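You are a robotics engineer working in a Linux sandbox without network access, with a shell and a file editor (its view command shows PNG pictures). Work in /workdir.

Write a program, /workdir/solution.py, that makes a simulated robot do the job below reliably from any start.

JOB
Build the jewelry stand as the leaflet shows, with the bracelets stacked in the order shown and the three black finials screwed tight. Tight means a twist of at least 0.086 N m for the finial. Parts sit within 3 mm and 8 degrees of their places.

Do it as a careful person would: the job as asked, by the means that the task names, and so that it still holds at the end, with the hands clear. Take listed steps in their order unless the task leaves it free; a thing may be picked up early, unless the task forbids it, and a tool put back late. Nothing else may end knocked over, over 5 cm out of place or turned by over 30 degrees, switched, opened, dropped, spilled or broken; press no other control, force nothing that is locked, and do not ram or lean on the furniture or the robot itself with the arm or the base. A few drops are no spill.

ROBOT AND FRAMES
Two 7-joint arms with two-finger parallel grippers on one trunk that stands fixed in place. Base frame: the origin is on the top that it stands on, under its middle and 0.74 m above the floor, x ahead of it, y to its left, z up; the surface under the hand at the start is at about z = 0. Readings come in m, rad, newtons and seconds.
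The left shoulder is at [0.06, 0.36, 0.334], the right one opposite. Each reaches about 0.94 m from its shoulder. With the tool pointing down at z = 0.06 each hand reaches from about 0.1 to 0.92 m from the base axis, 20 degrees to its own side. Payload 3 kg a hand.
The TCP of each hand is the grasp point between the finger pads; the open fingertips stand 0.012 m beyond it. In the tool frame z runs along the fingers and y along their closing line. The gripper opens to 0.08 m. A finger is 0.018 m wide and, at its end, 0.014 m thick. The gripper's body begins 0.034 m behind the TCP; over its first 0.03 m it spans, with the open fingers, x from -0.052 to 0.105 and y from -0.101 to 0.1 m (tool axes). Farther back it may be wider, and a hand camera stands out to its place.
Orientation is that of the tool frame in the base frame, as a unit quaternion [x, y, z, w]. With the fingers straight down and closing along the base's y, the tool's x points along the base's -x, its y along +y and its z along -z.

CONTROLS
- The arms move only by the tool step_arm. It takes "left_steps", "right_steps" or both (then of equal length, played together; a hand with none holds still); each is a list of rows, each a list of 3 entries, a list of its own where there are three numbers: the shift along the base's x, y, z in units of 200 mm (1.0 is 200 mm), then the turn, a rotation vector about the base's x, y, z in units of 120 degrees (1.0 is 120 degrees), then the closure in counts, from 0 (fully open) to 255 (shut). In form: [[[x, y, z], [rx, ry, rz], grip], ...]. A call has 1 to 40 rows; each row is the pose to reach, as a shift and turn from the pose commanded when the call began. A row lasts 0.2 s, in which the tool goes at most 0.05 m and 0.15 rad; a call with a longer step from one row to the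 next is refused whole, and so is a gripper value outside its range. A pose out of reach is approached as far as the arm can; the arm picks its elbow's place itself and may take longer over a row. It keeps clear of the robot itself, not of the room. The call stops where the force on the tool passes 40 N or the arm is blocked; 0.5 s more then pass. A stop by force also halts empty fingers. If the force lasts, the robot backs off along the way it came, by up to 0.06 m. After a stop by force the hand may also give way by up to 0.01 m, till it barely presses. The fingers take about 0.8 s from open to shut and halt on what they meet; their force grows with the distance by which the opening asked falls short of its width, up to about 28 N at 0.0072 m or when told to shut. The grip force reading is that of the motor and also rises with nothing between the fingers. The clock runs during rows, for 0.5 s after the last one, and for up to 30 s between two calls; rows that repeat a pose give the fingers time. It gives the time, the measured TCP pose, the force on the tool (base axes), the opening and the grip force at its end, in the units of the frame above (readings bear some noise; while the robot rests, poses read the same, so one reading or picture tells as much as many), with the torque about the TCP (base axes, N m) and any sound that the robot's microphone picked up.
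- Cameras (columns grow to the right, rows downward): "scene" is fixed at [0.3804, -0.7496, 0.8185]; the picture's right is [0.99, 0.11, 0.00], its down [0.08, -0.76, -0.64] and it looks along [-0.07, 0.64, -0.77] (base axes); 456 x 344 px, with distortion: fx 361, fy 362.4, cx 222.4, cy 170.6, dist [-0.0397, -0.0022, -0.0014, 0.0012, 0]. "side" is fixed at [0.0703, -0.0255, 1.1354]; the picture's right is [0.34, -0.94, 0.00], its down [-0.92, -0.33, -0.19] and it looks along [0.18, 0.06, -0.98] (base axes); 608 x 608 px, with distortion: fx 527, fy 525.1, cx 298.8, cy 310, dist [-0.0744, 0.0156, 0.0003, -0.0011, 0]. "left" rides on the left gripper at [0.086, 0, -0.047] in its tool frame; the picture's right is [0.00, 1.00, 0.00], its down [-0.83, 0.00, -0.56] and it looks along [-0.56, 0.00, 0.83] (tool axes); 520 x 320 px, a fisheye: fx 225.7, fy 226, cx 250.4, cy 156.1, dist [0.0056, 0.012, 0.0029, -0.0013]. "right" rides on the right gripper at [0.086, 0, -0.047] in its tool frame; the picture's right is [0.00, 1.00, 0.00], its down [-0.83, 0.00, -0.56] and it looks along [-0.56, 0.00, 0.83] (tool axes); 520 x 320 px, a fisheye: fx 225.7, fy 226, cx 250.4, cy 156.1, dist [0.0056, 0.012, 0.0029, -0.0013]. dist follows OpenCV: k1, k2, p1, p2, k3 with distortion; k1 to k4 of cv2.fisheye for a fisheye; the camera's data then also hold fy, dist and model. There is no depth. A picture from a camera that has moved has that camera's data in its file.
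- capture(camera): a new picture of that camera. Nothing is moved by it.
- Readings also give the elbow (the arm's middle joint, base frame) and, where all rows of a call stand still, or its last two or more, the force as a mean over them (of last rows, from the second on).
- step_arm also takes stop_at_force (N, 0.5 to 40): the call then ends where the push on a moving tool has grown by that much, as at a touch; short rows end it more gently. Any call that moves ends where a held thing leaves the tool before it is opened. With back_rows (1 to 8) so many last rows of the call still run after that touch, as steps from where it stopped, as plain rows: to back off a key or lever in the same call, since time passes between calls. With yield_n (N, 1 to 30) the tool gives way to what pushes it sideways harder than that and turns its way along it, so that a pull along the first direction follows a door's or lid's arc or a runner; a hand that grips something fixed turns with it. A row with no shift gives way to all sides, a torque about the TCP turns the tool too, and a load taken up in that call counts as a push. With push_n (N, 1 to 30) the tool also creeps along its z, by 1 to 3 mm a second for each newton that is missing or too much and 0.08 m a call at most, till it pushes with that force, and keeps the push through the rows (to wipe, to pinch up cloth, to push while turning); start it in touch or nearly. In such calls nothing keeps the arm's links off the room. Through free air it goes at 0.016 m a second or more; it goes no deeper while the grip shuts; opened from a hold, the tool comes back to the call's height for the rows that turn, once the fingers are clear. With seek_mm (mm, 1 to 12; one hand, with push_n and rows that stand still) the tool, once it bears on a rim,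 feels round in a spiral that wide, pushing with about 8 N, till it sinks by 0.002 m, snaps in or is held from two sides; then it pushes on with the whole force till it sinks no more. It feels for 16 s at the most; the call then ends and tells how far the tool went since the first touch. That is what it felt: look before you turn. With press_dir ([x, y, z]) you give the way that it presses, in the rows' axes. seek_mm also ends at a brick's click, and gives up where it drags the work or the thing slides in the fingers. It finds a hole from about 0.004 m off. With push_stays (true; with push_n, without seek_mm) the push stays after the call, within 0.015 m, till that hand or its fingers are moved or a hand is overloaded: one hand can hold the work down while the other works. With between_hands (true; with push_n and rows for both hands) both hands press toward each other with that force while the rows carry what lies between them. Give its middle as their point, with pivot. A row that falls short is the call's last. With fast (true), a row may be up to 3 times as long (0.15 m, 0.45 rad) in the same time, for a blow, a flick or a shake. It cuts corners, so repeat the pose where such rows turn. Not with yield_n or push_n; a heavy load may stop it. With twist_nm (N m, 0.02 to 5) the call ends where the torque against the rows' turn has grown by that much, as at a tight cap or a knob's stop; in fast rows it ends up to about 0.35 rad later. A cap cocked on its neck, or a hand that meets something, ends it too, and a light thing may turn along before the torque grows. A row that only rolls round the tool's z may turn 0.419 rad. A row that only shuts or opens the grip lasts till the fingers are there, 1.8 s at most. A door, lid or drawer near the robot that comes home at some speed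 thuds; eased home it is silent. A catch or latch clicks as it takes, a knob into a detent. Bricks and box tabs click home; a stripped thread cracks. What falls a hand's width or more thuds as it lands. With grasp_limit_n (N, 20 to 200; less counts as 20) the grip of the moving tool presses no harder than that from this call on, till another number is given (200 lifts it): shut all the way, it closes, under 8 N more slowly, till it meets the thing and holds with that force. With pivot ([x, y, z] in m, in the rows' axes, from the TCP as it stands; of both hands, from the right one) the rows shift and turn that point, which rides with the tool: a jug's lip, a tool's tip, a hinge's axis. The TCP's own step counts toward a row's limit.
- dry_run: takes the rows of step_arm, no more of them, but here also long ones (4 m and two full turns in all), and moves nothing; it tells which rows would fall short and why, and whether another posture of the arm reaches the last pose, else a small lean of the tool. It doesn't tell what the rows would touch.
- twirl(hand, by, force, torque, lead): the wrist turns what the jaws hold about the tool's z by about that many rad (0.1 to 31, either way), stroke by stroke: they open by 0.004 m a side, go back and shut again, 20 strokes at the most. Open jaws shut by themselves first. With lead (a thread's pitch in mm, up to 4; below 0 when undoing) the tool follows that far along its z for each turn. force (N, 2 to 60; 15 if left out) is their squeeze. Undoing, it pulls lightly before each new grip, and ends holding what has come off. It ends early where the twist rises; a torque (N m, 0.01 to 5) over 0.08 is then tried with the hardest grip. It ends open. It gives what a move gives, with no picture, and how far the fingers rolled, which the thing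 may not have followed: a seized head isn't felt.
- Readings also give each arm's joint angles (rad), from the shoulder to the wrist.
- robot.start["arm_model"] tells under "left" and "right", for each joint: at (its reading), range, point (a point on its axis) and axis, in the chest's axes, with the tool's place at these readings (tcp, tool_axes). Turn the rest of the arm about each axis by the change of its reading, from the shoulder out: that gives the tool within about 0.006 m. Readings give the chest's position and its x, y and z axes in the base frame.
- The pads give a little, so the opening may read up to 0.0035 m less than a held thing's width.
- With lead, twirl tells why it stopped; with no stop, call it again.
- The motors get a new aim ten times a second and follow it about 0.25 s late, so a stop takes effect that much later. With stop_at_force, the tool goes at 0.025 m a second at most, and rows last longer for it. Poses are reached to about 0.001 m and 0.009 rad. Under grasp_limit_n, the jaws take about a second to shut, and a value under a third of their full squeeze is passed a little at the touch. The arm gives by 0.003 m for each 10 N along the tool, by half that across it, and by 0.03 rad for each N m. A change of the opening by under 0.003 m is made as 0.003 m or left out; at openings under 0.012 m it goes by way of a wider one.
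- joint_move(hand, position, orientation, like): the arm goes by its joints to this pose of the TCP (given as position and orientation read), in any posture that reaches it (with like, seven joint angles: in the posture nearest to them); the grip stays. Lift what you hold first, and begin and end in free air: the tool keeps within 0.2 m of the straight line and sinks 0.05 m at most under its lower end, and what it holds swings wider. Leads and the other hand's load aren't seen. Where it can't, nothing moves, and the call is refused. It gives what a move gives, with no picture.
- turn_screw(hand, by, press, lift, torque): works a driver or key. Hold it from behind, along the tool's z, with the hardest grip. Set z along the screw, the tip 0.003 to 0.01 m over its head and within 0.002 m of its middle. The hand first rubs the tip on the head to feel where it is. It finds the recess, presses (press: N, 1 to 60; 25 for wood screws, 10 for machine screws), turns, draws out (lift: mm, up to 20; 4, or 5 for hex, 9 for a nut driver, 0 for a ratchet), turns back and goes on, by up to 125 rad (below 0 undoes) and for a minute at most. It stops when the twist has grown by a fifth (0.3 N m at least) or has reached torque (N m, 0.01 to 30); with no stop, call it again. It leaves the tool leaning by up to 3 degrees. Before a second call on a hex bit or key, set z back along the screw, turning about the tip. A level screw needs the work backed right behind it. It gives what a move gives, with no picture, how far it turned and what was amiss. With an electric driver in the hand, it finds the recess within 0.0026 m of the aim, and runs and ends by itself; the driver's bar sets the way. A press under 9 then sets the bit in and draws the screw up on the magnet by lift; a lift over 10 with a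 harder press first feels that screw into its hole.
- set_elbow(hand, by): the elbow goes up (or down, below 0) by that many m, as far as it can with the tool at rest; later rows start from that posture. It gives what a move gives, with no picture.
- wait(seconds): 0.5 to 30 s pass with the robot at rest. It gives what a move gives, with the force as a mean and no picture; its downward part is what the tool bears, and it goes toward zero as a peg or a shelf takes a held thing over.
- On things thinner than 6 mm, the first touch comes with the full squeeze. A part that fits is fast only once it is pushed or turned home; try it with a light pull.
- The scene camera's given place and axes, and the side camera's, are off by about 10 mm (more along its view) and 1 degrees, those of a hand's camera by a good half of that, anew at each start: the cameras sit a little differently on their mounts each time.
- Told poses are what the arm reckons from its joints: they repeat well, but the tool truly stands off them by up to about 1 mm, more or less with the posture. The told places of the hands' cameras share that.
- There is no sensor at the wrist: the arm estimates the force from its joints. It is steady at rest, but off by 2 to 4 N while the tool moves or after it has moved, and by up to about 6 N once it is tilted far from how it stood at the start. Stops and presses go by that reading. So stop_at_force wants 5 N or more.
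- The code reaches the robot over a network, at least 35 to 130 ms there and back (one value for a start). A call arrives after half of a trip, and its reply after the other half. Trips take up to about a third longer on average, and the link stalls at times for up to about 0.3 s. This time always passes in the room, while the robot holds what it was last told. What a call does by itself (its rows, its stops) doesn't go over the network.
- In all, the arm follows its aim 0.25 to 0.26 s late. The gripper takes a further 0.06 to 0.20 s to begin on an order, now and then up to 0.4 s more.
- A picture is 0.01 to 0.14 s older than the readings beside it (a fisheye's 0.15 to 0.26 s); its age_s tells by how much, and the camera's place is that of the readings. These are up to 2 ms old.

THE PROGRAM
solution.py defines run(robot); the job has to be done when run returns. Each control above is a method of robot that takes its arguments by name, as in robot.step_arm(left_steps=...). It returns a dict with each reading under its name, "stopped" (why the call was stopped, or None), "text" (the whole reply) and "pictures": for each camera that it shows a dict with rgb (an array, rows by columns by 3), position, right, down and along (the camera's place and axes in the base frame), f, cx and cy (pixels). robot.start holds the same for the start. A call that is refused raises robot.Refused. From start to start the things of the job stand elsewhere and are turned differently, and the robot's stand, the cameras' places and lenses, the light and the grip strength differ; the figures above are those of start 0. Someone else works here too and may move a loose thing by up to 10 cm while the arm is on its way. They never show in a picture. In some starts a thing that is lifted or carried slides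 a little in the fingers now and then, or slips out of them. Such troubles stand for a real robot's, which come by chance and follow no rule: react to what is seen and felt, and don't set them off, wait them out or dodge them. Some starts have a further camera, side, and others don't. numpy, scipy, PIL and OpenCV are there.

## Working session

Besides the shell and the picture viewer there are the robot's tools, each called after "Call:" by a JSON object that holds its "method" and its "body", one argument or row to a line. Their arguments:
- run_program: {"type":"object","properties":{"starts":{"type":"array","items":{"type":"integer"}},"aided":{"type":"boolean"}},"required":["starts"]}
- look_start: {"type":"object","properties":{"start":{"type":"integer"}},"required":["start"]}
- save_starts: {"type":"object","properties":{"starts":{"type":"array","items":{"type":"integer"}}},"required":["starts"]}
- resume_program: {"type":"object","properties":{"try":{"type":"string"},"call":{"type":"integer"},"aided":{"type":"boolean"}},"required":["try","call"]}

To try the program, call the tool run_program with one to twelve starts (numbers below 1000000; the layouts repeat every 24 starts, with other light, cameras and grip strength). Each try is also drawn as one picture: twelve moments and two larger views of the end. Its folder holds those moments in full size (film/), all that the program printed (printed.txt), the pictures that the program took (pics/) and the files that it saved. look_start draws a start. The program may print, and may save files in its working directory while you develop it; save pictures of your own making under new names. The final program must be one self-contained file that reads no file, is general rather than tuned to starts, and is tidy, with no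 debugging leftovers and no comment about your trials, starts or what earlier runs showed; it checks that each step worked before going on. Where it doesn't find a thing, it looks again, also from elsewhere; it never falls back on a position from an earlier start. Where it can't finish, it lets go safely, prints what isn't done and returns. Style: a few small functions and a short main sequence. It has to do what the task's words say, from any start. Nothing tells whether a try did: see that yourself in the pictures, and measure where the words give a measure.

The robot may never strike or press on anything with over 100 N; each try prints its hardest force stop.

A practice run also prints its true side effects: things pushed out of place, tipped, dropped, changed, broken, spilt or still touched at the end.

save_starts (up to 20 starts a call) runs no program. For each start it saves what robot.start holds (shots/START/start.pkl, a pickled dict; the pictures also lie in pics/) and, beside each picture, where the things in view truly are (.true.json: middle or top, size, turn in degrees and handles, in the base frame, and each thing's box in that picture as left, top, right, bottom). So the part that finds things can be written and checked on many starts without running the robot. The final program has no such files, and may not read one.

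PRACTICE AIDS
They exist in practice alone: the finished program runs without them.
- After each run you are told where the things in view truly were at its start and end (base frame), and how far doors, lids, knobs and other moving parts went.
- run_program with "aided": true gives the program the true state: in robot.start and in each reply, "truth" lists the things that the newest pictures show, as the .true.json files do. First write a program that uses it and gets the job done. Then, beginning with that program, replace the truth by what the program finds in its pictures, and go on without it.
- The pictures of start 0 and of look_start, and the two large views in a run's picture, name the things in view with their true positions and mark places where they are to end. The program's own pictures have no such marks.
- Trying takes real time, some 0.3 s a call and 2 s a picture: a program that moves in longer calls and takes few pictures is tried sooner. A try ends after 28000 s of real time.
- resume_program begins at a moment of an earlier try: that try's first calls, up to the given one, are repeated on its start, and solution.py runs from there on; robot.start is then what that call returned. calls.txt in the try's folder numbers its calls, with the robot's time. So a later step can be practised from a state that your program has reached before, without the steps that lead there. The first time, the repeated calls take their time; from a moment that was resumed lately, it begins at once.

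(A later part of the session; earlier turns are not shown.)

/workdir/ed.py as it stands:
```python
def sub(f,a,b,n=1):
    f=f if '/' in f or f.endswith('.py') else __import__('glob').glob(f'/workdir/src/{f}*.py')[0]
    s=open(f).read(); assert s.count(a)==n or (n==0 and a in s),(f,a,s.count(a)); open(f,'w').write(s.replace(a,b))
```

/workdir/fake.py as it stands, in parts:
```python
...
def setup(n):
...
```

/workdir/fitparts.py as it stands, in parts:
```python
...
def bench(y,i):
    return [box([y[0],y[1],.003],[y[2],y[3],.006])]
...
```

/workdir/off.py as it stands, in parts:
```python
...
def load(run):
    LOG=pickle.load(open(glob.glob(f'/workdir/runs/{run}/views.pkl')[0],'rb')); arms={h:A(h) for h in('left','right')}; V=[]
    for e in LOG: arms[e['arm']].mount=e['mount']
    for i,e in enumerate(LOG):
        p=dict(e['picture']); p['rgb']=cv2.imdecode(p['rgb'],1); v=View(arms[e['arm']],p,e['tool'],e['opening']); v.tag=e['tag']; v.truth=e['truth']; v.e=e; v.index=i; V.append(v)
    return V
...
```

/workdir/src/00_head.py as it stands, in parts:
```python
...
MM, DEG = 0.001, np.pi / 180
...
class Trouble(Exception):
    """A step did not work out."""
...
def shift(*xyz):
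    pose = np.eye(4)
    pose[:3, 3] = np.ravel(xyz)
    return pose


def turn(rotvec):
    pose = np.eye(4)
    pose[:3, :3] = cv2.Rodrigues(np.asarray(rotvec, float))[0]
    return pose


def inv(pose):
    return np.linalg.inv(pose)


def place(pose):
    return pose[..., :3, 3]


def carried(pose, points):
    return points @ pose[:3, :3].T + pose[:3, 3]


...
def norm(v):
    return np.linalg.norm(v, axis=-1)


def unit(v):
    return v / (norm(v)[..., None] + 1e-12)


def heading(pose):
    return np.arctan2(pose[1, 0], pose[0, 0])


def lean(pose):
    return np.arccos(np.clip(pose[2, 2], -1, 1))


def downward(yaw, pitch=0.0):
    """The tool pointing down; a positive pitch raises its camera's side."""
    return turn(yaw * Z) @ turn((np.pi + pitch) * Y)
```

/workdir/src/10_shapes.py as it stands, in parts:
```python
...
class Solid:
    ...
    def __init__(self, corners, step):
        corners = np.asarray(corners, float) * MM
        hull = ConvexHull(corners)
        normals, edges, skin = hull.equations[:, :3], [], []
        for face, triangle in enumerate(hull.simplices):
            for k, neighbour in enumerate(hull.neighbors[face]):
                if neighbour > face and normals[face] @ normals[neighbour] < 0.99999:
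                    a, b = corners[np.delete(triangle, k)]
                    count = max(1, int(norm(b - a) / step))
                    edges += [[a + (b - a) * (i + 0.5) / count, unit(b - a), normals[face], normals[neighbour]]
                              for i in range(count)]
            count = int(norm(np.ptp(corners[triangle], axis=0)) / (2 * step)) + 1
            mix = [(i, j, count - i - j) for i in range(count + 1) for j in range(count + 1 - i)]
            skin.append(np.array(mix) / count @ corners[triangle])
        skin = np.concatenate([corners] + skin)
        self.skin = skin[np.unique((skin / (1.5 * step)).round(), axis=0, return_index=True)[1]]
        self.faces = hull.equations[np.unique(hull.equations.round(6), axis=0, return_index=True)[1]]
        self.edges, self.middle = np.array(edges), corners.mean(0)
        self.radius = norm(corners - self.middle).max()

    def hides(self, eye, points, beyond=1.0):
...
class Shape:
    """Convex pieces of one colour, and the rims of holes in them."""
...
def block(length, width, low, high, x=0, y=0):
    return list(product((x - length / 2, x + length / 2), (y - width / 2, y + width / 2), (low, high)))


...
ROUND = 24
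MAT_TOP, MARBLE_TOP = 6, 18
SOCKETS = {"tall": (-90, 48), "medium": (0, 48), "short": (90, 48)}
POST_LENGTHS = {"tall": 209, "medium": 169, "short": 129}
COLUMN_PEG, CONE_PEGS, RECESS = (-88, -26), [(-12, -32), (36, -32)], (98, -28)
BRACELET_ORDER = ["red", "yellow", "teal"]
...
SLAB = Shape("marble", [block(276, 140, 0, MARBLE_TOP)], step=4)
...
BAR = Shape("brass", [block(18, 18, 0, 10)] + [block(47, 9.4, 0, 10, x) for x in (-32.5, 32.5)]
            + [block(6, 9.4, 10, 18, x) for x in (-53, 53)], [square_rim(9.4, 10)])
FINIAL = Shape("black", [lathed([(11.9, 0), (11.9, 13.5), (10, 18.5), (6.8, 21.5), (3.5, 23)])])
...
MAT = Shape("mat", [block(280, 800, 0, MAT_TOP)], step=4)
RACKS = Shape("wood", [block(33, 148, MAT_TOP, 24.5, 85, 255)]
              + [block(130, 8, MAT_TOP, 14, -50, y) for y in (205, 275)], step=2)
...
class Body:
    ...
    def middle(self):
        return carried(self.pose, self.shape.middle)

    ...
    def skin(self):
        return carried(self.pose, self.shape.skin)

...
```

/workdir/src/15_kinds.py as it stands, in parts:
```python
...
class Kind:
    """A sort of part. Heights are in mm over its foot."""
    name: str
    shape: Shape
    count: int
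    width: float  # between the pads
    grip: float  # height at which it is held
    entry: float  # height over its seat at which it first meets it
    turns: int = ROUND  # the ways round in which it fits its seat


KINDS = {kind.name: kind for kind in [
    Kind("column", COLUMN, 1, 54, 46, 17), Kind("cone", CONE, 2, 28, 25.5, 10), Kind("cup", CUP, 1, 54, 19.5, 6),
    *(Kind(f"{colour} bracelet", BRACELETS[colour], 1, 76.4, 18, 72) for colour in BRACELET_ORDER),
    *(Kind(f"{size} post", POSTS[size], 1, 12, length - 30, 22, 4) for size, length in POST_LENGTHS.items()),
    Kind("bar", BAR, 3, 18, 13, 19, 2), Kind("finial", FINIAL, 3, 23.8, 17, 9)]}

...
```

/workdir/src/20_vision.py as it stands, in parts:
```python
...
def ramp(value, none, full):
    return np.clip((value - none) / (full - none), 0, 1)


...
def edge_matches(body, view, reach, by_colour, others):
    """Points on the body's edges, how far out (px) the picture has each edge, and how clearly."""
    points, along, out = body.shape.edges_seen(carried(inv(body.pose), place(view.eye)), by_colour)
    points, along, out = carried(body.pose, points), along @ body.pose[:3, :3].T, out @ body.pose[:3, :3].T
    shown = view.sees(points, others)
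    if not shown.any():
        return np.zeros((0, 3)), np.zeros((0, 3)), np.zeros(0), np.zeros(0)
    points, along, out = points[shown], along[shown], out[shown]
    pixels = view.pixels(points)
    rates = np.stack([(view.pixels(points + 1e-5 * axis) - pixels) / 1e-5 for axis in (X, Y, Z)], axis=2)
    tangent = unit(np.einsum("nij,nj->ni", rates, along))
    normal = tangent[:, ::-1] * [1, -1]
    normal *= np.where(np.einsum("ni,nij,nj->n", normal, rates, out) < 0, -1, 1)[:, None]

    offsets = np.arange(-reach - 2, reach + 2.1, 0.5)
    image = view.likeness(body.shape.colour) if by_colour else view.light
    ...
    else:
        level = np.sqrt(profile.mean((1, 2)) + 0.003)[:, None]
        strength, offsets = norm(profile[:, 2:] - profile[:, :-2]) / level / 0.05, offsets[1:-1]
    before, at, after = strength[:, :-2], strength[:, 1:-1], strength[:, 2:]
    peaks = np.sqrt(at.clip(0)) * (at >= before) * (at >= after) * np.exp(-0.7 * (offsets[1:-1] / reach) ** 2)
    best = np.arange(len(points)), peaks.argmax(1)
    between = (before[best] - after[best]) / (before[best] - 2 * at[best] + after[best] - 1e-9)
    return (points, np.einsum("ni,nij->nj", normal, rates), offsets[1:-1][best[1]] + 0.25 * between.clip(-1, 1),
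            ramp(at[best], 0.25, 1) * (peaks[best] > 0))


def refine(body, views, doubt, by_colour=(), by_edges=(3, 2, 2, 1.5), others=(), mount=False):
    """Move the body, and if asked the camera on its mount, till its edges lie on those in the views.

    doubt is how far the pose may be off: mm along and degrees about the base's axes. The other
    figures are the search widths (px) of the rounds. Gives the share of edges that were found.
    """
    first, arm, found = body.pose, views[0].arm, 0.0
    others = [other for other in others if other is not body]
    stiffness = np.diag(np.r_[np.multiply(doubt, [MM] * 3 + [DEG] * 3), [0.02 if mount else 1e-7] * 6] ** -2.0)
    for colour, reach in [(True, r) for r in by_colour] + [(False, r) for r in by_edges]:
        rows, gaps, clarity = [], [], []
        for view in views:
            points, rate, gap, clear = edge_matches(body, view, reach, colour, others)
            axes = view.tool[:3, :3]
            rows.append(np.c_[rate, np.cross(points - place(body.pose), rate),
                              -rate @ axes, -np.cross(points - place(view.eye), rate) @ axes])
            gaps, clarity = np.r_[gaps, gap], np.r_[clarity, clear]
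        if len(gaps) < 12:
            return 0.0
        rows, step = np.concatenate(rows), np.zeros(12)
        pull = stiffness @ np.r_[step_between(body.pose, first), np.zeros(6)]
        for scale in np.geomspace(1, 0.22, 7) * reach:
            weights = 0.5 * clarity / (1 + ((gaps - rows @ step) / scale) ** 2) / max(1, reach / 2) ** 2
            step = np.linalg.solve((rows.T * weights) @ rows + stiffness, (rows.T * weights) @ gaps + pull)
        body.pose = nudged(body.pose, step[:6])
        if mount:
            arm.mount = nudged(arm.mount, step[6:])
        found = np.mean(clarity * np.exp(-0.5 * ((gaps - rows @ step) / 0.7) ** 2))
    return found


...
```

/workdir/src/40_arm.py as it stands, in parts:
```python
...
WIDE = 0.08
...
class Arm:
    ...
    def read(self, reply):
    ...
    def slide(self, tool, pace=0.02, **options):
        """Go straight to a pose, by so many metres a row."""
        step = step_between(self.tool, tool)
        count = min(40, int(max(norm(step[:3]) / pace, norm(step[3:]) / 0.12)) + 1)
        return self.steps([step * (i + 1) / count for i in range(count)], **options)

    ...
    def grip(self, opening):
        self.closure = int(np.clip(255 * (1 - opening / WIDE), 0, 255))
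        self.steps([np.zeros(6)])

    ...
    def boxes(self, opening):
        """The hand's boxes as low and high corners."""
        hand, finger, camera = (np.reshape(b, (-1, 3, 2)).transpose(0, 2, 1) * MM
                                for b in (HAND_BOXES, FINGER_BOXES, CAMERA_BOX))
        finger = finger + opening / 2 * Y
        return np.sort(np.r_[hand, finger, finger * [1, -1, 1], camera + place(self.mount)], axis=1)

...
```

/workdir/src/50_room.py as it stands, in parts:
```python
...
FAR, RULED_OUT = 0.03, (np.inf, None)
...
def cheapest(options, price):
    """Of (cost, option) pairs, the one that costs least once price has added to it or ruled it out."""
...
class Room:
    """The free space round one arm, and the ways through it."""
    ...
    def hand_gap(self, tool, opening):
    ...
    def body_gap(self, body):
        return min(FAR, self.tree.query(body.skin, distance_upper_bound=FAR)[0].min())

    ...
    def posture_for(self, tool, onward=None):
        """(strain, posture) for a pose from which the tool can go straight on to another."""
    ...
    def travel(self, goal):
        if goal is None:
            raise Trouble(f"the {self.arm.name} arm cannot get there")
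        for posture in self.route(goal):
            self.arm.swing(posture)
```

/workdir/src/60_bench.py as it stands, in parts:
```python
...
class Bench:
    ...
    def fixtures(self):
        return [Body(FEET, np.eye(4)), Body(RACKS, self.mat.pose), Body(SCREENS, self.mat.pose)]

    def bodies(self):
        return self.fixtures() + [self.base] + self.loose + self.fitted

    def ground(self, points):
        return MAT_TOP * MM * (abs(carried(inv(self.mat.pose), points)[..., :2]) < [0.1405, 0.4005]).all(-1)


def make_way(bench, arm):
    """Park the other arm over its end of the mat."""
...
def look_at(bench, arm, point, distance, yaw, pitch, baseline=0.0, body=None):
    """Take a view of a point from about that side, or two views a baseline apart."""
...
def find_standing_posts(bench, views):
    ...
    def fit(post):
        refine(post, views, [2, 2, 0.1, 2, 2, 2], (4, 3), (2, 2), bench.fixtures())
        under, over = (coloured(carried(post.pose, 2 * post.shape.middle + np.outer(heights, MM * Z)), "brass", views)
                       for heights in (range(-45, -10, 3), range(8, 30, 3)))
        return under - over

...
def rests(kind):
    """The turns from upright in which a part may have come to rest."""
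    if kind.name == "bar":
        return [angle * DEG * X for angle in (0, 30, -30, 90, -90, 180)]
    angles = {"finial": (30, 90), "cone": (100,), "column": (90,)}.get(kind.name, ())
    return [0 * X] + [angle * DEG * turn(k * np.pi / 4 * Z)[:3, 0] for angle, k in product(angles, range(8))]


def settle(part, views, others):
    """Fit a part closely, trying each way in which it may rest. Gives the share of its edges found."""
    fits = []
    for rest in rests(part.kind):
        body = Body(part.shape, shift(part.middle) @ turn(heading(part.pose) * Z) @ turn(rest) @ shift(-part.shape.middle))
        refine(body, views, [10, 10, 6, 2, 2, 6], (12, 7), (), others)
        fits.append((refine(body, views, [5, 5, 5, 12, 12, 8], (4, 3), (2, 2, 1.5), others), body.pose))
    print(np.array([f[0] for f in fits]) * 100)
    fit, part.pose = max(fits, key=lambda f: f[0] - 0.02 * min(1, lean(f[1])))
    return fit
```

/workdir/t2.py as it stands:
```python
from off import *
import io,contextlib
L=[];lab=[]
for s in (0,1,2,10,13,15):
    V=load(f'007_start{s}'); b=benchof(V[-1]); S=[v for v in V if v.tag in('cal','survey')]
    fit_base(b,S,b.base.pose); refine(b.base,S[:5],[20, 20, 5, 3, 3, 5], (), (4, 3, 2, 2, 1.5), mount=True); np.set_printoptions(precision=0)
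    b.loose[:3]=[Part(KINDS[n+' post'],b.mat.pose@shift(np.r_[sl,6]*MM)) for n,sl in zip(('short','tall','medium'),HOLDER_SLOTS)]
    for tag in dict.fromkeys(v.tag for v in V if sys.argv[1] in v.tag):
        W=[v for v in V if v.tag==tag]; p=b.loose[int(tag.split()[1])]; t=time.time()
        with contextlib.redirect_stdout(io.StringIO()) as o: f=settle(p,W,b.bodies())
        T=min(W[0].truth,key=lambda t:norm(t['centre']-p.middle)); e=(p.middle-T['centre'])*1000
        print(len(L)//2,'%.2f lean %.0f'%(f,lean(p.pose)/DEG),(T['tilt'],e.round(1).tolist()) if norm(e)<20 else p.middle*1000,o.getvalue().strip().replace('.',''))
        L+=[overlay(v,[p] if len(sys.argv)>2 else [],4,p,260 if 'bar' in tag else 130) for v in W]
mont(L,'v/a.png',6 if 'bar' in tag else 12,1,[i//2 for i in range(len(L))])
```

View /workdir/v/a.png

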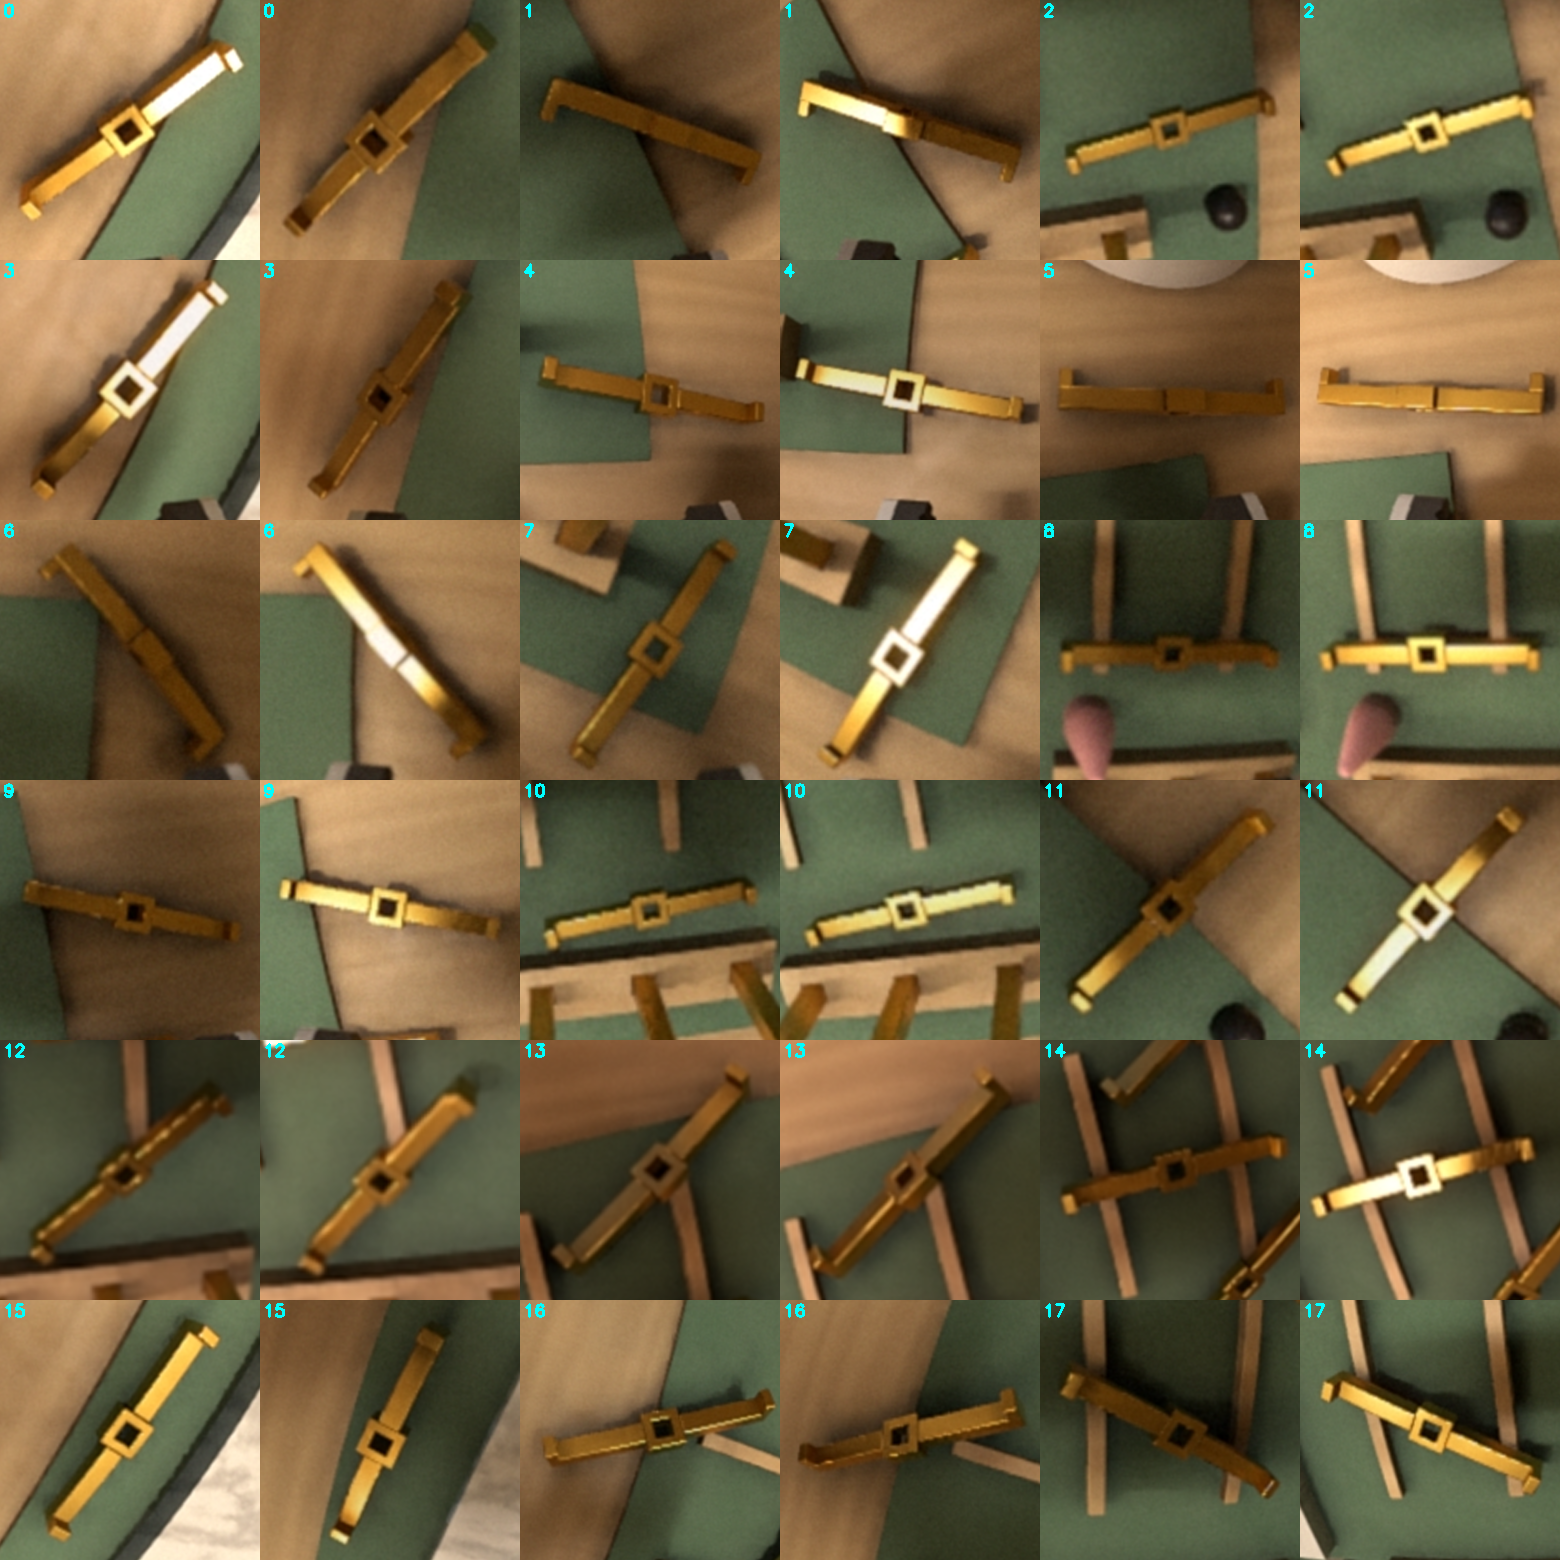

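```bash
cd /workdir && python3 - <<'E'
from ed import sub
sub('10','(i + 0.5) / count, unit(b - a), normals','(i + 0.5) / count, b - a, normals')
sub('20','''how far out (px) the picture has each edge, and how clearly."""''','''how far out (px) the picture has each edge, how clearly, and its length."""''')
sub('20','np.zeros(0), np.zeros(0)\n','np.zeros(0), np.zeros(0), np.zeros(0)\n')
sub('20','(peaks[best] > 0))','(peaks[best] > 0), norm(along))')
sub('20','rows, gaps, clarity = [], [], []','rows, gaps, clarity, telling = [], [], [], []')
sub('20','gap, clear = edge','gap, clear, length = edge')
sub('20','''np.r_[clarity, clear]
''','''np.r_[clarity, clear]
            telling = np.r_[telling, 1 / length.clip(0.008, 0.06)]
''')
sub('20','found = np.mean(clarity * np.exp(-0.5 * ((gaps - rows @ step) / 0.7) ** 2))','found = np.average(clarity * np.exp(-0.5 * ((gaps - rows @ step) / 0.7) ** 2), weights=telling)')
sub('10','''RACKS = Shape("wood", [block(33, 148, MAT_TOP, 24.5, 85, 255)]''','''RACKS = Shape("wood", [block(33, 148, MAT_TOP, 24, 85, 255)]''')
sub('60','''        return MAT_TOP * MM * (abs(carried(inv(self.mat.pose), points)[..., :2]) < [0.1405, 0.4005]).all(-1)
''','''        """The height of the table, or of the mat, rack or slab, under each point."""
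        height = 0
        for pose, shape in ((self.mat.pose, MAT), (self.mat.pose, RACKS), (self.base.pose, SLAB)):
            spots = carried(inv(pose), points)[..., :2]
            for low, high in (solid.bounds for solid in shape.solids):
                height = np.maximum(height, (high[2] + pose[2, 3]) * ((spots > low[:2]) & (spots < high[:2])).all(-1))
        return height
''')
sub('10','''        self.radius = norm(corners - self.middle).max()
''','''        self.radius, self.bounds = norm(corners - self.middle).max(), (corners.min(0), corners.max(0))
''')
s=open('src/60_bench.py').read(); i=s.index('def settle')
s=s[:i]+'''def settle(bench, part, views):
    """Fit a part closely, trying each way in which it may rest. Gives the share of its edges found."""
    fits = []
    for rest in rests(part.kind):
        pose = shift(part.middle) @ turn(heading(part.pose) * Z) @ turn(rest) @ shift(-part.shape.middle)
        body, others = Body(part.shape, pose), [b for b in bench.bodies() if b is not part]
        refine(body, views, [10, 10, 6, 2, 2, 6], (12, 7), (), others)
        fit = refine(body, views, [5, 5, 5, 12, 12, 8], (4, 3), (2, 2, 1.5), others)
        sunk = np.percentile(bench.ground(body.skin) - body.skin[:, 2], 98) - 2 * MM
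        fits.append((fit - 30 * max(0, sunk) - 0.02 * lean(body.pose), body.pose))
    print(np.array([f[0] for f in fits]) * 100)
    fit, part.pose = max(fits, key=lambda f: f[0])
    return fit


'''
open('src/60_bench.py','w').write(s)
sub('t2.py','settle(p,W,b.bodies())','settle(b,p,W)')
sub('t2.py',"260 if","200 if"); sub('t2.py',"6 if","8 if")
E
python3 t2.py finial 1; cp v/a.png v/b.png; python3 t2.py bar 1
```

```text
0 0.79 lean 22 (28, [0.6, -0.3, -0.8]) [79 59 58 49 54 58 78 79 77 51 45 39 54 37 44 52 54]
1 0.90 lean 0 [440. 327.  18.] [90 63 68 84 65 70 66 84 76 53 47 42 35 39 37 61 54]
2 0.89 lean 1 (0, [-0.6, 0.2, -0.3]) [89 72 75 72 70 70 72 73 75 52 32 39 36 31 47 62 45]
3 0.90 lean 1 (0, [-0.4, 0.8, -0.1]) [90 84 75 88 67 62 70 65 63 56 55 55 49 46 40 41 43]
4 0.78 lean 2 [342. 349.  18.] [78 54 74 64 62 64 73 61 75 33 51 45 55 42 24 37 45]
5 0.80 lean 2 (0, [-0.5, -0.6, 0.3]) [80 79 78 57 71 70 69 70 76 40 52 30 21 26 27 54 50]
6 0.78 lean 30 (30, [0.9, 0.2, 0.7]) [72 68 27 58 60 56 76 78 70 26 40 44 39 33 51 52 52]
7 0.86 lean 1 (0, [-0.0, 0.6, 0.4]) [86 67 66 75 63 67 67 58 65 57 52 56 38 43 35 48 40]
8 0.85 lean 2 [340. 391.  12.] [85 75 82 82 81 83 58 82 82 44 52 53 53 36 46 45 51]
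9 0.73 lean 2 (0, [-0.4, 0.2, 1.4]) [73 49 55 59 60 67 64 48 61 44 45 40 55 41 36 47 38]
10 0.74 lean 2 (0, [-0.4, 0.4, -0.3]) [74 60 53 57 59 49 54 67 58 49 46 40 47 49 40 55 45]
11 0.73 lean 4 (0, [0.2, -0.3, -0.7]) [73 48 51 42 60 70 56 57 64 40 57 43 41 40 48 51 45]
12 0.82 lean 2 (0, [0.7, 0.9, -0.6]) [82 63 63 61 68 74 61 79 64 51 47 51 36 36 27 40 23]
13 0.69 lean 3 [495. 311.  15.] [69 51 43 39 36 42 48 55 60 30 49 43 40 35 44 37 29]
14 0.72 lean 89 (90, [0.6, -0.1, 2.3]) [66 62 59 63 70 69 61 50 54 41 35 47 51 72 53 51 39]
15 0.66 lean 5 (0, [0.5, 0.1, -0.3]) [66 53 58 47 32 48 31 46 54 55 42 15 40 42 38 49 48]
16 0.71 lean 3 [492. 304.  19.] [71 62 62 68 65 60 61 63 61 49 41 49 44 51 47 48 50]
0 0.74 lean 7 (7, [0.2, -0.2, -0.5]) [73 73 74 46 47 47]
1 0.62 lean 86 (90, [-0.5, 0.5, -0.1]) [45 27 30 62 49 33]
2 0.74 lean 2 (0, [-0.7, 0.2, -0.3]) [74 57 60 52 51 47]
3 0.65 lean 6 (9, [-0.3, -0.0, 1.6]) [65 44 44 45 43 43]
4 0.65 lean 5 (6, [0.2, -0.2, 0.5]) [65 56 65 26 39 51]
5 0.57 lean 83 (90, [-0.1, -0.7, 1.5]) [49 46 41 51 57 49]
6 0.51 lean 92 (90, [-0.1, -0.5, 1.3]) [41 38 31 51 38 40]
7 0.58 lean 13 (0, [0.4, 0.6, 0.9]) [58 41 57 33 34 46]
8 0.59 lean 0 (0, [-0.4, 0.1, 0.8]) [59 59 42 39 41 42]
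9 0.65 lean 2 (4, [0.7, 1.5, -2.4]) [65 55 61 18 31 27]
10 0.64 lean 4 (0, [-0.3, 0.1, 0.0]) [64 55 57 50 40 33]
11 0.68 lean 1 (0, [-0.3, 0.1, 1.0]) [67 68 36 47 47 49]
12 0.62 lean 7 (10, [-0.4, -0.5, -2.2]) [62 58 50 50 46 31]
13 0.58 lean 31 (36, [1.0, -0.3, -2.1]) [48 38 58 26 37 46]
14 0.55 lean 10 (0, [0.6, -0.5, -0.8]) [55 54 43 36 32 55]
15 0.65 lean 3 (0, [0.2, 0.0, -0.3]) [65 64 65 41 39 41]
16 0.60 lean 24 (26, [0.0, -0.3, -0.6]) [47 44 60 37 42 49]
17 0.53 lean 4 (0, [-0.5, -0.2, 1.8]) [51 53 36 38 37 42]
```

View /workdir/v/b.png

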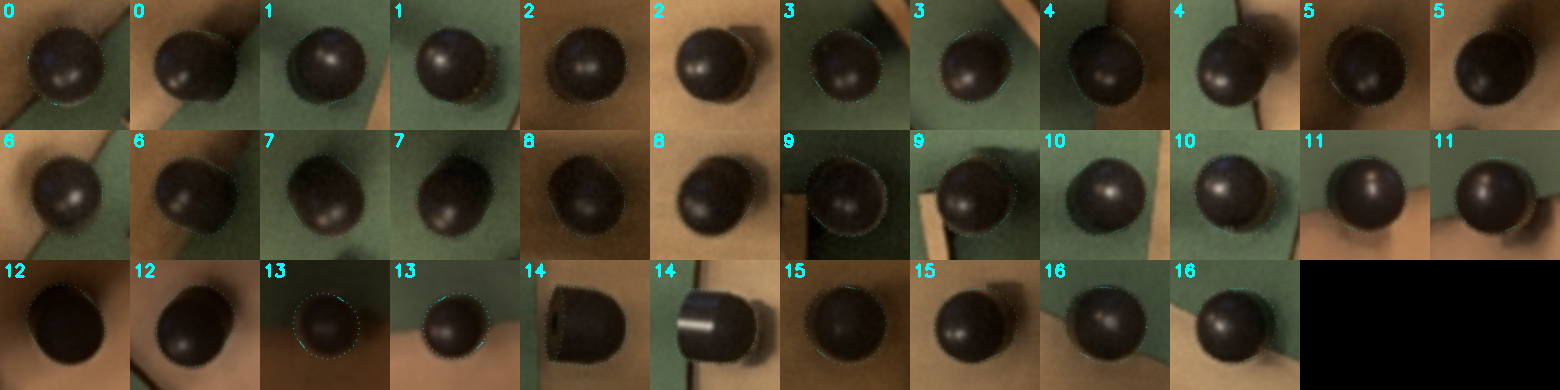

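```bash
cd /workdir && python3 - <<'E'
from ed import sub
sub('60','''    fit, part.pose = max(fits, key=lambda f: f[0])
    return fit
''','''    fit, part.pose = max(fits, key=lambda f: f[0])
    flat = Body(part.shape, shift(*part.middle[:2], 0) @ turn(heading(part.pose) * Z))
    flat.pose = shift(bench.ground(flat.skin).max() * Z) @ flat.pose
    print("  settle %s fit %.2f lean %.1f off flat %.1f" % (part.kind.name, fit, lean(part.pose) / DEG, norm(flat.skin - part.skin).max() / MM), part.middle / MM)
    if norm(flat.skin - part.skin).max() < 2.6 * MM and part.kind.turns != 4:
        refine(flat, views, [3, 3, 0.5, 0.01, 0.01, 3], (), (2, 1.5), others)
        part.pose = flat.pose
    return fit


def inspect(bench, arm, part):
    """Look closely at a loose part from several sides and fit it."""
    away = part.middle - arm.linkage.shoulder
    yaw, distance = np.arctan2(away[1], away[0]), 0.12 + 0.7 * part.shape.radius + part.shape.middle[2]
    views = look_at(bench, arm, part.middle, distance, yaw, 0, 0.1, part)
    if part.kind.name in ("bar", "finial"):
        views += look_at(bench, arm, part.middle, distance, heading(arm.tool) + np.pi - 1.3 * np.sign(yaw), 0.2, 0.1, part)
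    if settle(bench, part, views) < 0.35:
        raise Trouble(f"the {part.kind.name} is not where it was")
    return views
''')
sub('60','''        refine(post, views, [2, 2, 0.1, 2, 2, 2], (4, 3), (2, 2), bench.fixtures())
''','''        refine(post, views, [2, 2, 0.1, 0.2, 0.2, 0.2], (), (3, 2, 2), bench.fixtures())
''')
sub('15','''    turns: int = ROUND  # the ways round in which it fits its seat
''','''    turns: int = ROUND  # the ways round in which it fits its seat
    askew: float = 12  # degrees that it may lean when taken and still be fitted straight away
''')
sub('15','Kind("bar", BAR, 3, 18, 13, 19, 2), Kind("finial", FINIAL, 3, 23.8, 17, 9)','Kind("bar", BAR, 3, 18, 13.5, 19, 2, askew=0.5), Kind("finial", FINIAL, 3, 23.8, 17, 9, askew=0.5)')
E
cat > src/70_handling.py <<'E'
# ------------------------------------------------------------------ taking and putting down

DETOUR = 6.0  # the cost of putting a part down once more on its way
PITCHES = np.array([0, 12, -12, 24, -24, 35, 44]) * DEG


@dataclass
class Grasp:
    tool: np.ndarray
    hover: np.ndarray
    hold: np.ndarray
    opening: float
    exact: bool


def grasps(bench, part):
    """(cost, grasp) for the ways of taking a part with the fingers closing level."""
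    kind, upright = part.kind, lean(part.pose) < 60 * DEG
    post, bar = kind.turns == 4, kind.turns == 2
    along = part.pose[:3, 0 if bar or (post and upright) else 2]
    free = kind.turns if lean(part.pose) < 12 * DEG or bar else 2
    skews = [0] if free > 2 else [0, 20, -20, 40, -40, 55, -55]
    spot = carried(part.pose, kind.grip * MM * Z) if post or (upright and not bar) else part.middle - 4 * MM * bar * part.pose[:3, 2]
    for k, skew, pitch in product(range(free), np.multiply(skews, DEG), PITCHES):
        tool = shift(spot) @ downward(np.arctan2(along[1], along[0]) + 2 * np.pi * k / free + skew, pitch)
        opening = min(WIDE, (kind.width + 13) * MM + 0.045 * abs(skew))
        tips = carried(tool, np.array(block(19, opening / MM + 29, 11, 12) + block(19, 1, 11, 12)) * MM)
        tool = shift(max(0, (bench.ground(tips) - tips[:, 2]).max() + 1.8 * MM,
                         bar * upright * (kind.grip - 5) * MM) * Z) @ tool
        back = -tool[:3, 2] if abs(pitch) > 20 * DEG and not post else Z
        squeezed = shift(spot) @ turn(skew * Z) @ shift(-spot) @ part.pose
        exact = not skew and (post or lean(part.pose) < kind.askew * DEG) and not (pitch and kind.name == "finial")
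        yield (4 * abs(pitch) + 4 * abs(skew) + 150 * (tool[2, 3] - spot[2]),
               Grasp(tool, shift(0.055 * back) @ tool, inv(tool) @ squeezed, opening, exact))


def approach(room, tool, hover, opening):
    """(cost, posture) for hovering so that the hand can go straight in to a pose."""
    gap = room.hand_gap(tool, opening)
    for share in (0.2, 0.55):
        gap = min(gap, room.hand_gap(tool + share * (hover - tool), opening)) if gap > 1.5 * MM else 0
    if gap < 1.5 * MM or room.hand_gap(hover, opening) < 5 * MM:
        return RULED_OUT
    strain, posture = room.posture_for(hover, tool)
    return strain + 1.5 * ramp(gap, 12 * MM, 0), posture


def plan_put(room, kind, hold, poses, rise):
    """(cost, (pose, posture)) for bringing a held part down to the best of these poses."""
    def price(pose):
        tool = pose @ inv(hold)
        cost, posture = approach(room, tool, shift(rise * Z) @ tool, min(WIDE, (kind.width + 10) * MM))
        return cost, (pose, posture)

    def twist(tool):
        return 1 + unit(place(tool) - room.arm.linkage.shoulder)[:2] @ tool[:2, 0]

    return cheapest([(0.5 * twist(pose @ inv(hold)), pose) for pose in poses], price)


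def ways_round(kind, pose):
    return [pose @ turn(2 * np.pi * k / kind.turns * Z) for k in range(kind.turns)]


def plan_seat(room, kind, hold, seat):
    return plan_put(room, kind, hold, ways_round(kind, seat.pose), kind.entry * MM + 0.025)


def resting(kind, hold):
    """The turn of a held part that leaves it as nearly upright as the hand can near the table."""
    up = hold[:3, 2]
    pitch = np.arctan2(-up[0], -up[2]) if kind.turns != 2 else np.arctan(hold[2, 0] / hold[0, 0])
    return downward(0, np.clip(-pitch if kind.turns != 2 else pitch, PITCHES.min(), PITCHES.max())) @ hold


def plan_take(bench, arm, part, seat):
    """The best grasp, the posture over it, and whether the part can go straight to its seat from it."""
    room = Room(bench, arm, part)

    def price(grasp):
        cost, posture = approach(room, grasp.tool, grasp.hover, grasp.opening)
        if posture is None:
            return RULED_OUT
        direct = plan_seat(room, part.kind, grasp.hold, seat)[0] if grasp.exact else np.inf
        detour = DETOUR + 10 * lean(resting(part.kind, grasp.hold)) * (part.kind.turns != 2)
        return cost + min(direct, detour), (grasp, posture, direct < detour)

    cost, plan = cheapest(grasps(bench, part), price)
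    if plan is None:
        raise Trouble(f"the {arm.name} hand cannot get at the {part.kind.name}")
    print("  plan %s %s cost %.1f yaw %.0f pitch %.0f open %.0f direct %s" % (arm.name, part.kind.name, cost, heading(plan[0].tool) / DEG % 360 - 180, np.arcsin(plan[0].tool[2, 0]) / DEG, plan[0].opening / MM, plan[2]))
    return plan


def free_spots(room, kind, hold):
    """(cost, poses) for the level, free spots near the arm where a held part could be put down."""
    bench, rest = room.bench, resting(kind, hold)
    rest[:3, 3] = 0
    rest = rest @ shift(-kind.shape.middle)
    rest = shift(-carried(rest, kind.shape.skin)[:, 2].min() * Z) @ rest
    for x, y in product(np.arange(-0.1, 0.11, 0.02), np.arange(-0.56, 0.57, 0.02)):
        spot = carried(bench.mat.pose, np.array([x, y, 0]))
        spot[2] = bench.ground(spot)
        reach, gap = norm((spot - room.arm.linkage.shoulder)[:2]), room.tree.query(spot)[0]
        if 0.32 < reach < 0.7 and gap > kind.width * MM / 2 + 0.018 and spot[2] < 0.01:
            yield (3 * reach + 3 * ramp(gap - kind.shape.radius, 0.06, -0.03) + 2 * (spot[2] == 0),
                   [shift(spot) @ turn(k * np.pi / 6 * Z) @ rest for k in range(12)])


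def plan_rest(room, kind, hold):
    def roomy(pose):
        body = Body(kind.shape, pose)
        wider = body.skin + 0.008 * unit(body.skin - body.middle)
        return np.ptp(room.bench.ground(wider)) == 0 and room.body_gap(body) > 0.018

    plan = cheapest(free_spots(room, kind, hold), lambda poses: plan_put(room, kind, hold, filter(roomy, poses), 0.04))[1]
    if plan is None:
        raise Trouble(f"there is no free spot for the {kind.name}")
    return plan


E
cat > src/80_fit.py <<'E'
# ------------------------------------------------------------------ fitting

@dataclass
class Seat:
    """Where a part belongs, as a spot (mm) on the body that carries it."""
    carrier: Body
    spot: tuple

    @property
    def pose(self):
        return self.carrier.pose @ shift(np.multiply(self.spot, MM))


def leaflet(bench):
    """The leaflet's steps in their order, as the kind of part and its seat."""
    def fitted(name):
        return next(part for part in bench.fitted if part.kind.name == name)

    yield "column", Seat(bench.base, (*COLUMN_PEG, MARBLE_TOP))
    for peg in CONE_PEGS:
        yield "cone", Seat(bench.base, (*peg, MARBLE_TOP))
    yield "cup", Seat(bench.base, (*RECESS, MARBLE_TOP - 5))
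    for level, colour in enumerate(BRACELET_ORDER):
        yield f"{colour} bracelet", Seat(fitted("column"), (0, 0, max(22, 16 * level)))
    for size, socket in SOCKETS.items():
        yield f"{size} post", Seat(bench.base, (*socket, MARBLE_TOP))
    for name, depth in (("bar", 19), ("finial", 9)):
        for size in sorted(POST_LENGTHS, key=POST_LENGTHS.get):
            yield name, Seat(fitted(f"{size} post"), (0, 0, POST_LENGTHS[size] - depth))


E
python3 - <<'E'
from ed import sub
sub('50','''        gap = min(FAR, (corners[:, 2] - self.bench.ground(corners)).min())
        if gap > 0:
            points = carried(back, self.points)
            points = points[((points > boxes.min((0, 1)) - gap) & (points < boxes.max((0, 1)) + gap)).all(1)]
            points, radii = np.r_[points, carried(back, self.middles)], np.r_[np.zeros(len(points)), self.radii]
            gap = min(gap, *((norm(points - points.clip(low, high)) - radii).min() for low, high in boxes))
        return gap
''','''        height = (corners[:, 2] - self.bench.ground(corners)).min()
        if height < MM:
            return 0
        points = carried(back, self.points)
        points = points[((points > boxes.min((0, 1)) - FAR) & (points < boxes.max((0, 1)) + FAR)).all(1)]
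        points, radii = np.r_[points, carried(back, self.middles)], np.r_[np.zeros(len(points)), self.radii]
        gaps = [(norm(points - points.clip(low, high)) - radii).min() for low, high in boxes]
        return min(FAR if touching_down else min(FAR, height), *gaps)
''')
sub('50','def hand_gap(self, tool, opening):','def hand_gap(self, tool, opening, touching_down=False):')
sub('70','gap = room.hand_gap(tool, opening)','gap = room.hand_gap(tool, opening, True)')
sub('70','(hover - tool), opening))','(hover - tool), opening, True))')
E
cat > t3.py <<'E'
from fake import *
import io,contextlib
for n in map(int,sys.argv[1:]):
    r,b=setup(n); t=time.time(); out=[]
    for name,seat in leaflet(b):
        k=KINDS[name]; ps=[p for p in b.loose if p.kind is k]
        if not ps: continue
        p=ps[0]; arm=min(b.arms,key=lambda a:norm(a.linkage.shoulder-(p.middle+place(seat.pose))/2)); o=name[:4]+arm.name[0].upper()
        try:
          with contextlib.redirect_stdout(io.StringIO()):
            make_way(b,arm)
            for i in range(3):
                g,q,direct=plan_take(b,arm,p,seat); arm.grip(g.opening); Room(b,arm).travel(q); arm.slide(g.tool); arm.load,arm.hold=p,g.hold; arm.grip(k.width*MM); arm.slide(g.hover)
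                pit=round(np.arcsin(g.tool[2,0])/DEG); o+=('p%d'%pit if pit else '')+('s%d'%((g.opening-(k.width+13)*MM)/.045/DEG+.5) if g.opening>(k.width+14)*MM else '')
                room=Room(b,arm)
                pose,q=plan_seat(room,k,g.hold,seat)[1] if direct else plan_rest(room,k,g.hold)
                room.travel(q); h=arm.tool; arm.slide(pose@inv(g.hold)); arm.load=None; arm.grip(min(.08,k.width*MM+.01)); arm.slide(h if direct else shift(.03*Z)@h)
                if direct: break
                o+='[%d,%d l%d]'%(*p.middle[:2]*1000,lean(p.pose)/DEG); p.pose=shift(*p.middle[:2],b.ground(p.middle))@turn(heading(p.pose)*Z)
        except Trouble as e: o+=' !!'+str(e); arm.load=None
        p.pose=seat.pose; b.loose.remove(p); b.fitted.append(p)
        if len(o)>5: out.append(o)
    print(n,'sim %.0f cpu %.0f'%(r.t,time.time()-t),*out,flush=True)
E
(python3 t3.py $(seq 0 11) > /tmp/a & python3 t3.py $(seq 12 23) > /tmp/b; wait; cat /tmp/a /tmp/b)
```

```text
Still running in the background as job /tmp/bash_jobs.1000/c808b3996d71 (pid 2285).
```

```bash
cat /tmp/a /tmp/b
```

```text
0 sim 307 cpu 103 coneL !!the left hand cannot get at the cone red R[435,-369 l0][435,-369 l0][435,-369 l0] yellRp44[395,-369 l0][435,-369 l0][435,-369 l0] tealRp44 mediLp24 barLp35[295,-289 l90]p12 barLp12 barLs20[295,-289 l0] finiLp44[395,330 l0] finiLp24s20[395,330 l8]
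1 sim 335 cpu 113 coneLp12 red Rp-12[435,-390 l0][435,-369 l0][435,-369 l0] yellRp35[375,-310 l0][435,-369 l0][435,-369 l0] tealRp44 mediLp24 barLp12 barLp44s40[455,429 l89]p12 barLs20[295,-289 l0] finiLp24[375,310 l0] finiLp-12[255,-269 l0]
2 sim 280 cpu 116 coneL !!the left hand cannot get at the cone coneL !!the left hand cannot get at the cone red R[435,-369 l0][435,-369 l0][435,-369 l0] yellRp24[375,-289 l0][435,-369 l0][435,-369 l0] tealRp24 mediLp24 barLp12 barLp35[295,-289 l90]p12 finiLp-24s20[395,330 l0] finiLp-12[255,-269 l0]
3 sim 260 cpu 93 coneLp12 red Rp-12[416,-210 l0][415,-230 l0][415,-230 l0] yellRp12[355,-190 l0][395,-190 l0][395,-190 l0] tealRp35 barLp24 barLp12 barL !!the left hand cannot get at the bar
4 sim 278 cpu 99 coneL !!the left hand cannot get at the cone coneLp24 red R[395,-190 l0][395,-190 l0][395,-190 l0] yellRp24[355,-230 l0][395,-190 l0][395,-190 l0] tealRp44 mediLp24 shorLp24 barLp12 barLp-24 finiLp44[375,430 l0]
12 sim 300 cpu 93 coneLp12 red Rp24[395,-370 l0][435,-369 l0][435,-369 l0] yellRp24[375,-310 l0][435,-369 l0][435,-369 l0] tealRp44 mediLp24 barRs40[435,-409 l16] barLp24 finiRs20[375,-429 l0]
13 sim 285 cpu 116 coneLp12 red R[395,-190 l0][395,-190 l0][395,-190 l0] yellRp35[355,-230 l0][395,-190 l0][395,-190 l0] tealRp24 mediLp24 shorLp24 barLp44s20[275,-209 l36]p12 barL !!the left arm has no clear way finiLp-12[255,-169 l0]
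14 sim 275 cpu 106 coneLp12 red R[415,-230 l0][415,-230 l0][415,-230 l0] yellRp12[355,-190 l0][395,-190 l0][395,-190 l0] tealRp35 mediLp24 shorLp24 barLp35s40[255,-209 l14]p12 barL !!the left arm has no clear way finiLp35[375,429 l0]
15 sim 304 cpu 102 coneLp-12 red Rp12[395,-370 l0][435,-369 l0][435,-369 l0] yellRp35[375,-290 l0][435,-369 l0][435,-369 l0] tealRp35 mediLp24 barLp35s20[275,-289 l25]p12 barRp-12s55[436,-409 l0] finiLp35 !!the left arm has no clear way finiLp-12[455,330 l34]
16 sim 301 cpu 104 coneLp12 red R[398,-200 l0][398,-200 l0][398,-200 l0] yellRp24[358,-240 l0][398,-200 l0][398,-200 l0] tealRp44 mediLp24 shorLp24 barRp12s20[398,-340 l0] barLp12 barLp44s20[278,-219 l90] finiLp24s20[378,420 l4]
```

```bash
kill -- -$(cat /tmp/bash_jobs.1000/c808b3996d71/pid); cd /workdir && cat fithand.py | head -30; python3 -c "
import pickle
for r in ('003','004'):
    S=pickle.load(open(f'runs/{r}_start0/shots.pkl','rb')); print([(i,p['cam'],p['tag']) for i,p in enumerate(S)])"
```

```text
from fitbase import *
x=np.load('xbase.npy'); x[9:]=np.array([276,140,24,-90,0,90,48,21,46,13,-88,-26,6,40.5,-12,-32,36,4,34,98,-28,28.2])/1000
A=pickle.load(open('runs/004_start0/shots.pkl','rb')); B=A[8:14]
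m=np.ones((320,520)); m[218:,70:178]=0; m[218:,318:420]=0; m[285:]=0
x[:6]=0
cf=lambda x,i: adj(B[i],x)
x=bundle(B,x,lambda x,i:build(x,i,False),cf,list(range(6)),[m]*13,Rs=(20,14,10,6,4),step=0.004,crease=False)
x=bundle(B,x,build,cf,list(range(9)),[m]*13,Rs=(4,3,2,2,1.5),gamma=2.2); print(x[:9]*1000); np.save('xleft.npy',x)
c=adj(A[0],x)
def plane(c,o,a,b,n,res):
    g=(np.arange(n)-n/2)*res; P=np.array(o)+g[None,:,None]*np.array(a)+g[:,None,None]*np.array(b)
    uv=project(c,P).astype(np.float32); im=cv2.remap(np.uint8(c['rgb']),uv[...,0],uv[...,1],cv2.INTER_CUBIC)
    for k in range(0,n,int(round(.02/res))): im[k,::3]=im[::3,k]=(0,255,255) if k!=n//2 else (255,0,0)
    return im
mont([plane(adj(A[0],x),[.42,-.1,.43],[-1,0,0],[0,0,-1],560,.0005),plane(adj(A[2],x),[.42,-.09,.43],[-1,0,0],[0,0,-1],560,.0005),plane(adj(A[6],x),[.42,-.021,.38],[-1,0,0],[0,0,-1],560,.02/70)],'v/a.png',3)
B=A[14:19]
def bar(y,i):
    hw,hh,hi,L,aw,a0,a1,kl,kh=y[6:]
    V=[box([0,0,hh/2],[hw,hw,hh]),box([0,0,hh],[hi,hi,2e-5]),box([0,0,(a0+a1)/2],[L-2*kl+1e-3,aw,a1-a0])]+[box([s*(L-kl)/2,0,(a0+kh)/2],[kl,aw,kh-a0]) for s in(1,-1)]
    R,p=pose(y); return [v@R.T+p for v in V]
y=np.r_[.197,-.013,.004,0,0,1.08,.018,.012,.0095,.112,.01,.001,.011,.006,.018]
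y=bundle(B,y,bar,lambda y,i:adj(B[i],x),list(range(6)),[m]*9,Rs=(8,6,5,4,3,3),gamma=2.2,step=.001)
y,L=bundle(B,y,bar,lambda y,i:adj(B[i],x),list(range(15)),[m]*9,Rs=(3,3,2,2,2,1.5),gamma=2.2,step=.001,draw=4); print(y*1000)
mont([l[0][330:930,500:1520] for l in L[1:]],'v/b.png',2,.7,rot=True)
[(0, 'right', 'high'), (1, 'right', 'base'), (2, 'right', 'base'), (3, 'right', 'base'), (4, 'right', 'base'), (5, 'right', 'base'), (6, 'right', 'base'), (7, 'right', 'base'), (8, 'right', 'base'), (9, 'right', 'base'), (10, 'right', 'close'), (11, 'right', 'close'), (12, 'right', 'close'), (13, 'right', 'close'), (14, 'left', 'parts'), (15, 'left', 'parts'), (16, 'left', 'parts'), (17, 'left', 'parts'), (18, 'left', 'parts'), (19, 'left', 'parts'), (20, 'left', 'parts'), (21, 'left', 'parts'), (22, 'left', 'parts'), (23, 'left', 'parts'), (24, 'left', 'parts')]
[(0, 'left', 'hand'), (1, 'left', 'hand'), (2, 'left', 'hand'), (3, 'left', 'hand'), (4, 'left', 'hand'), (5, 'left', 'hand'), (6, 'left', 'hand'), (7, 'left', 'hand'), (8, 'left', 'base'), (9, 'left', 'base'), (10, 'left', 'base'), (11, 'left', 'base'), (12, 'left', 'base'), (13, 'left', 'base'), (14, 'left', 'bar'), (15, 'left', 'bar'), (16, 'left', 'bar'), (17, 'left', 'bar'), (18, 'left', 'bar'), (19, 'left', 'bar'), (20, 'scene', ''), (21, 'left', 'finial'), (22, 'left', 'finial'), (23, 'left', 'finial')]
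```

```bash
cd /workdir && head -14 fithand.py > /tmp/fh.py && PYTHONPATH=. python3 /tmp/fh.py >/dev/null
```

```text
Traceback (most recent call last):
  File "/tmp/fh.py", line 1, in <module>
    from fitbase import *
  File "/workdir/fitbase.py", line 1, in <module>
    from vis0 import *
  File "/workdir/vis0.py", line 1, in <module>
    import numpy as np, cv2
ModuleNotFoundError: No module named 'cv2'
```

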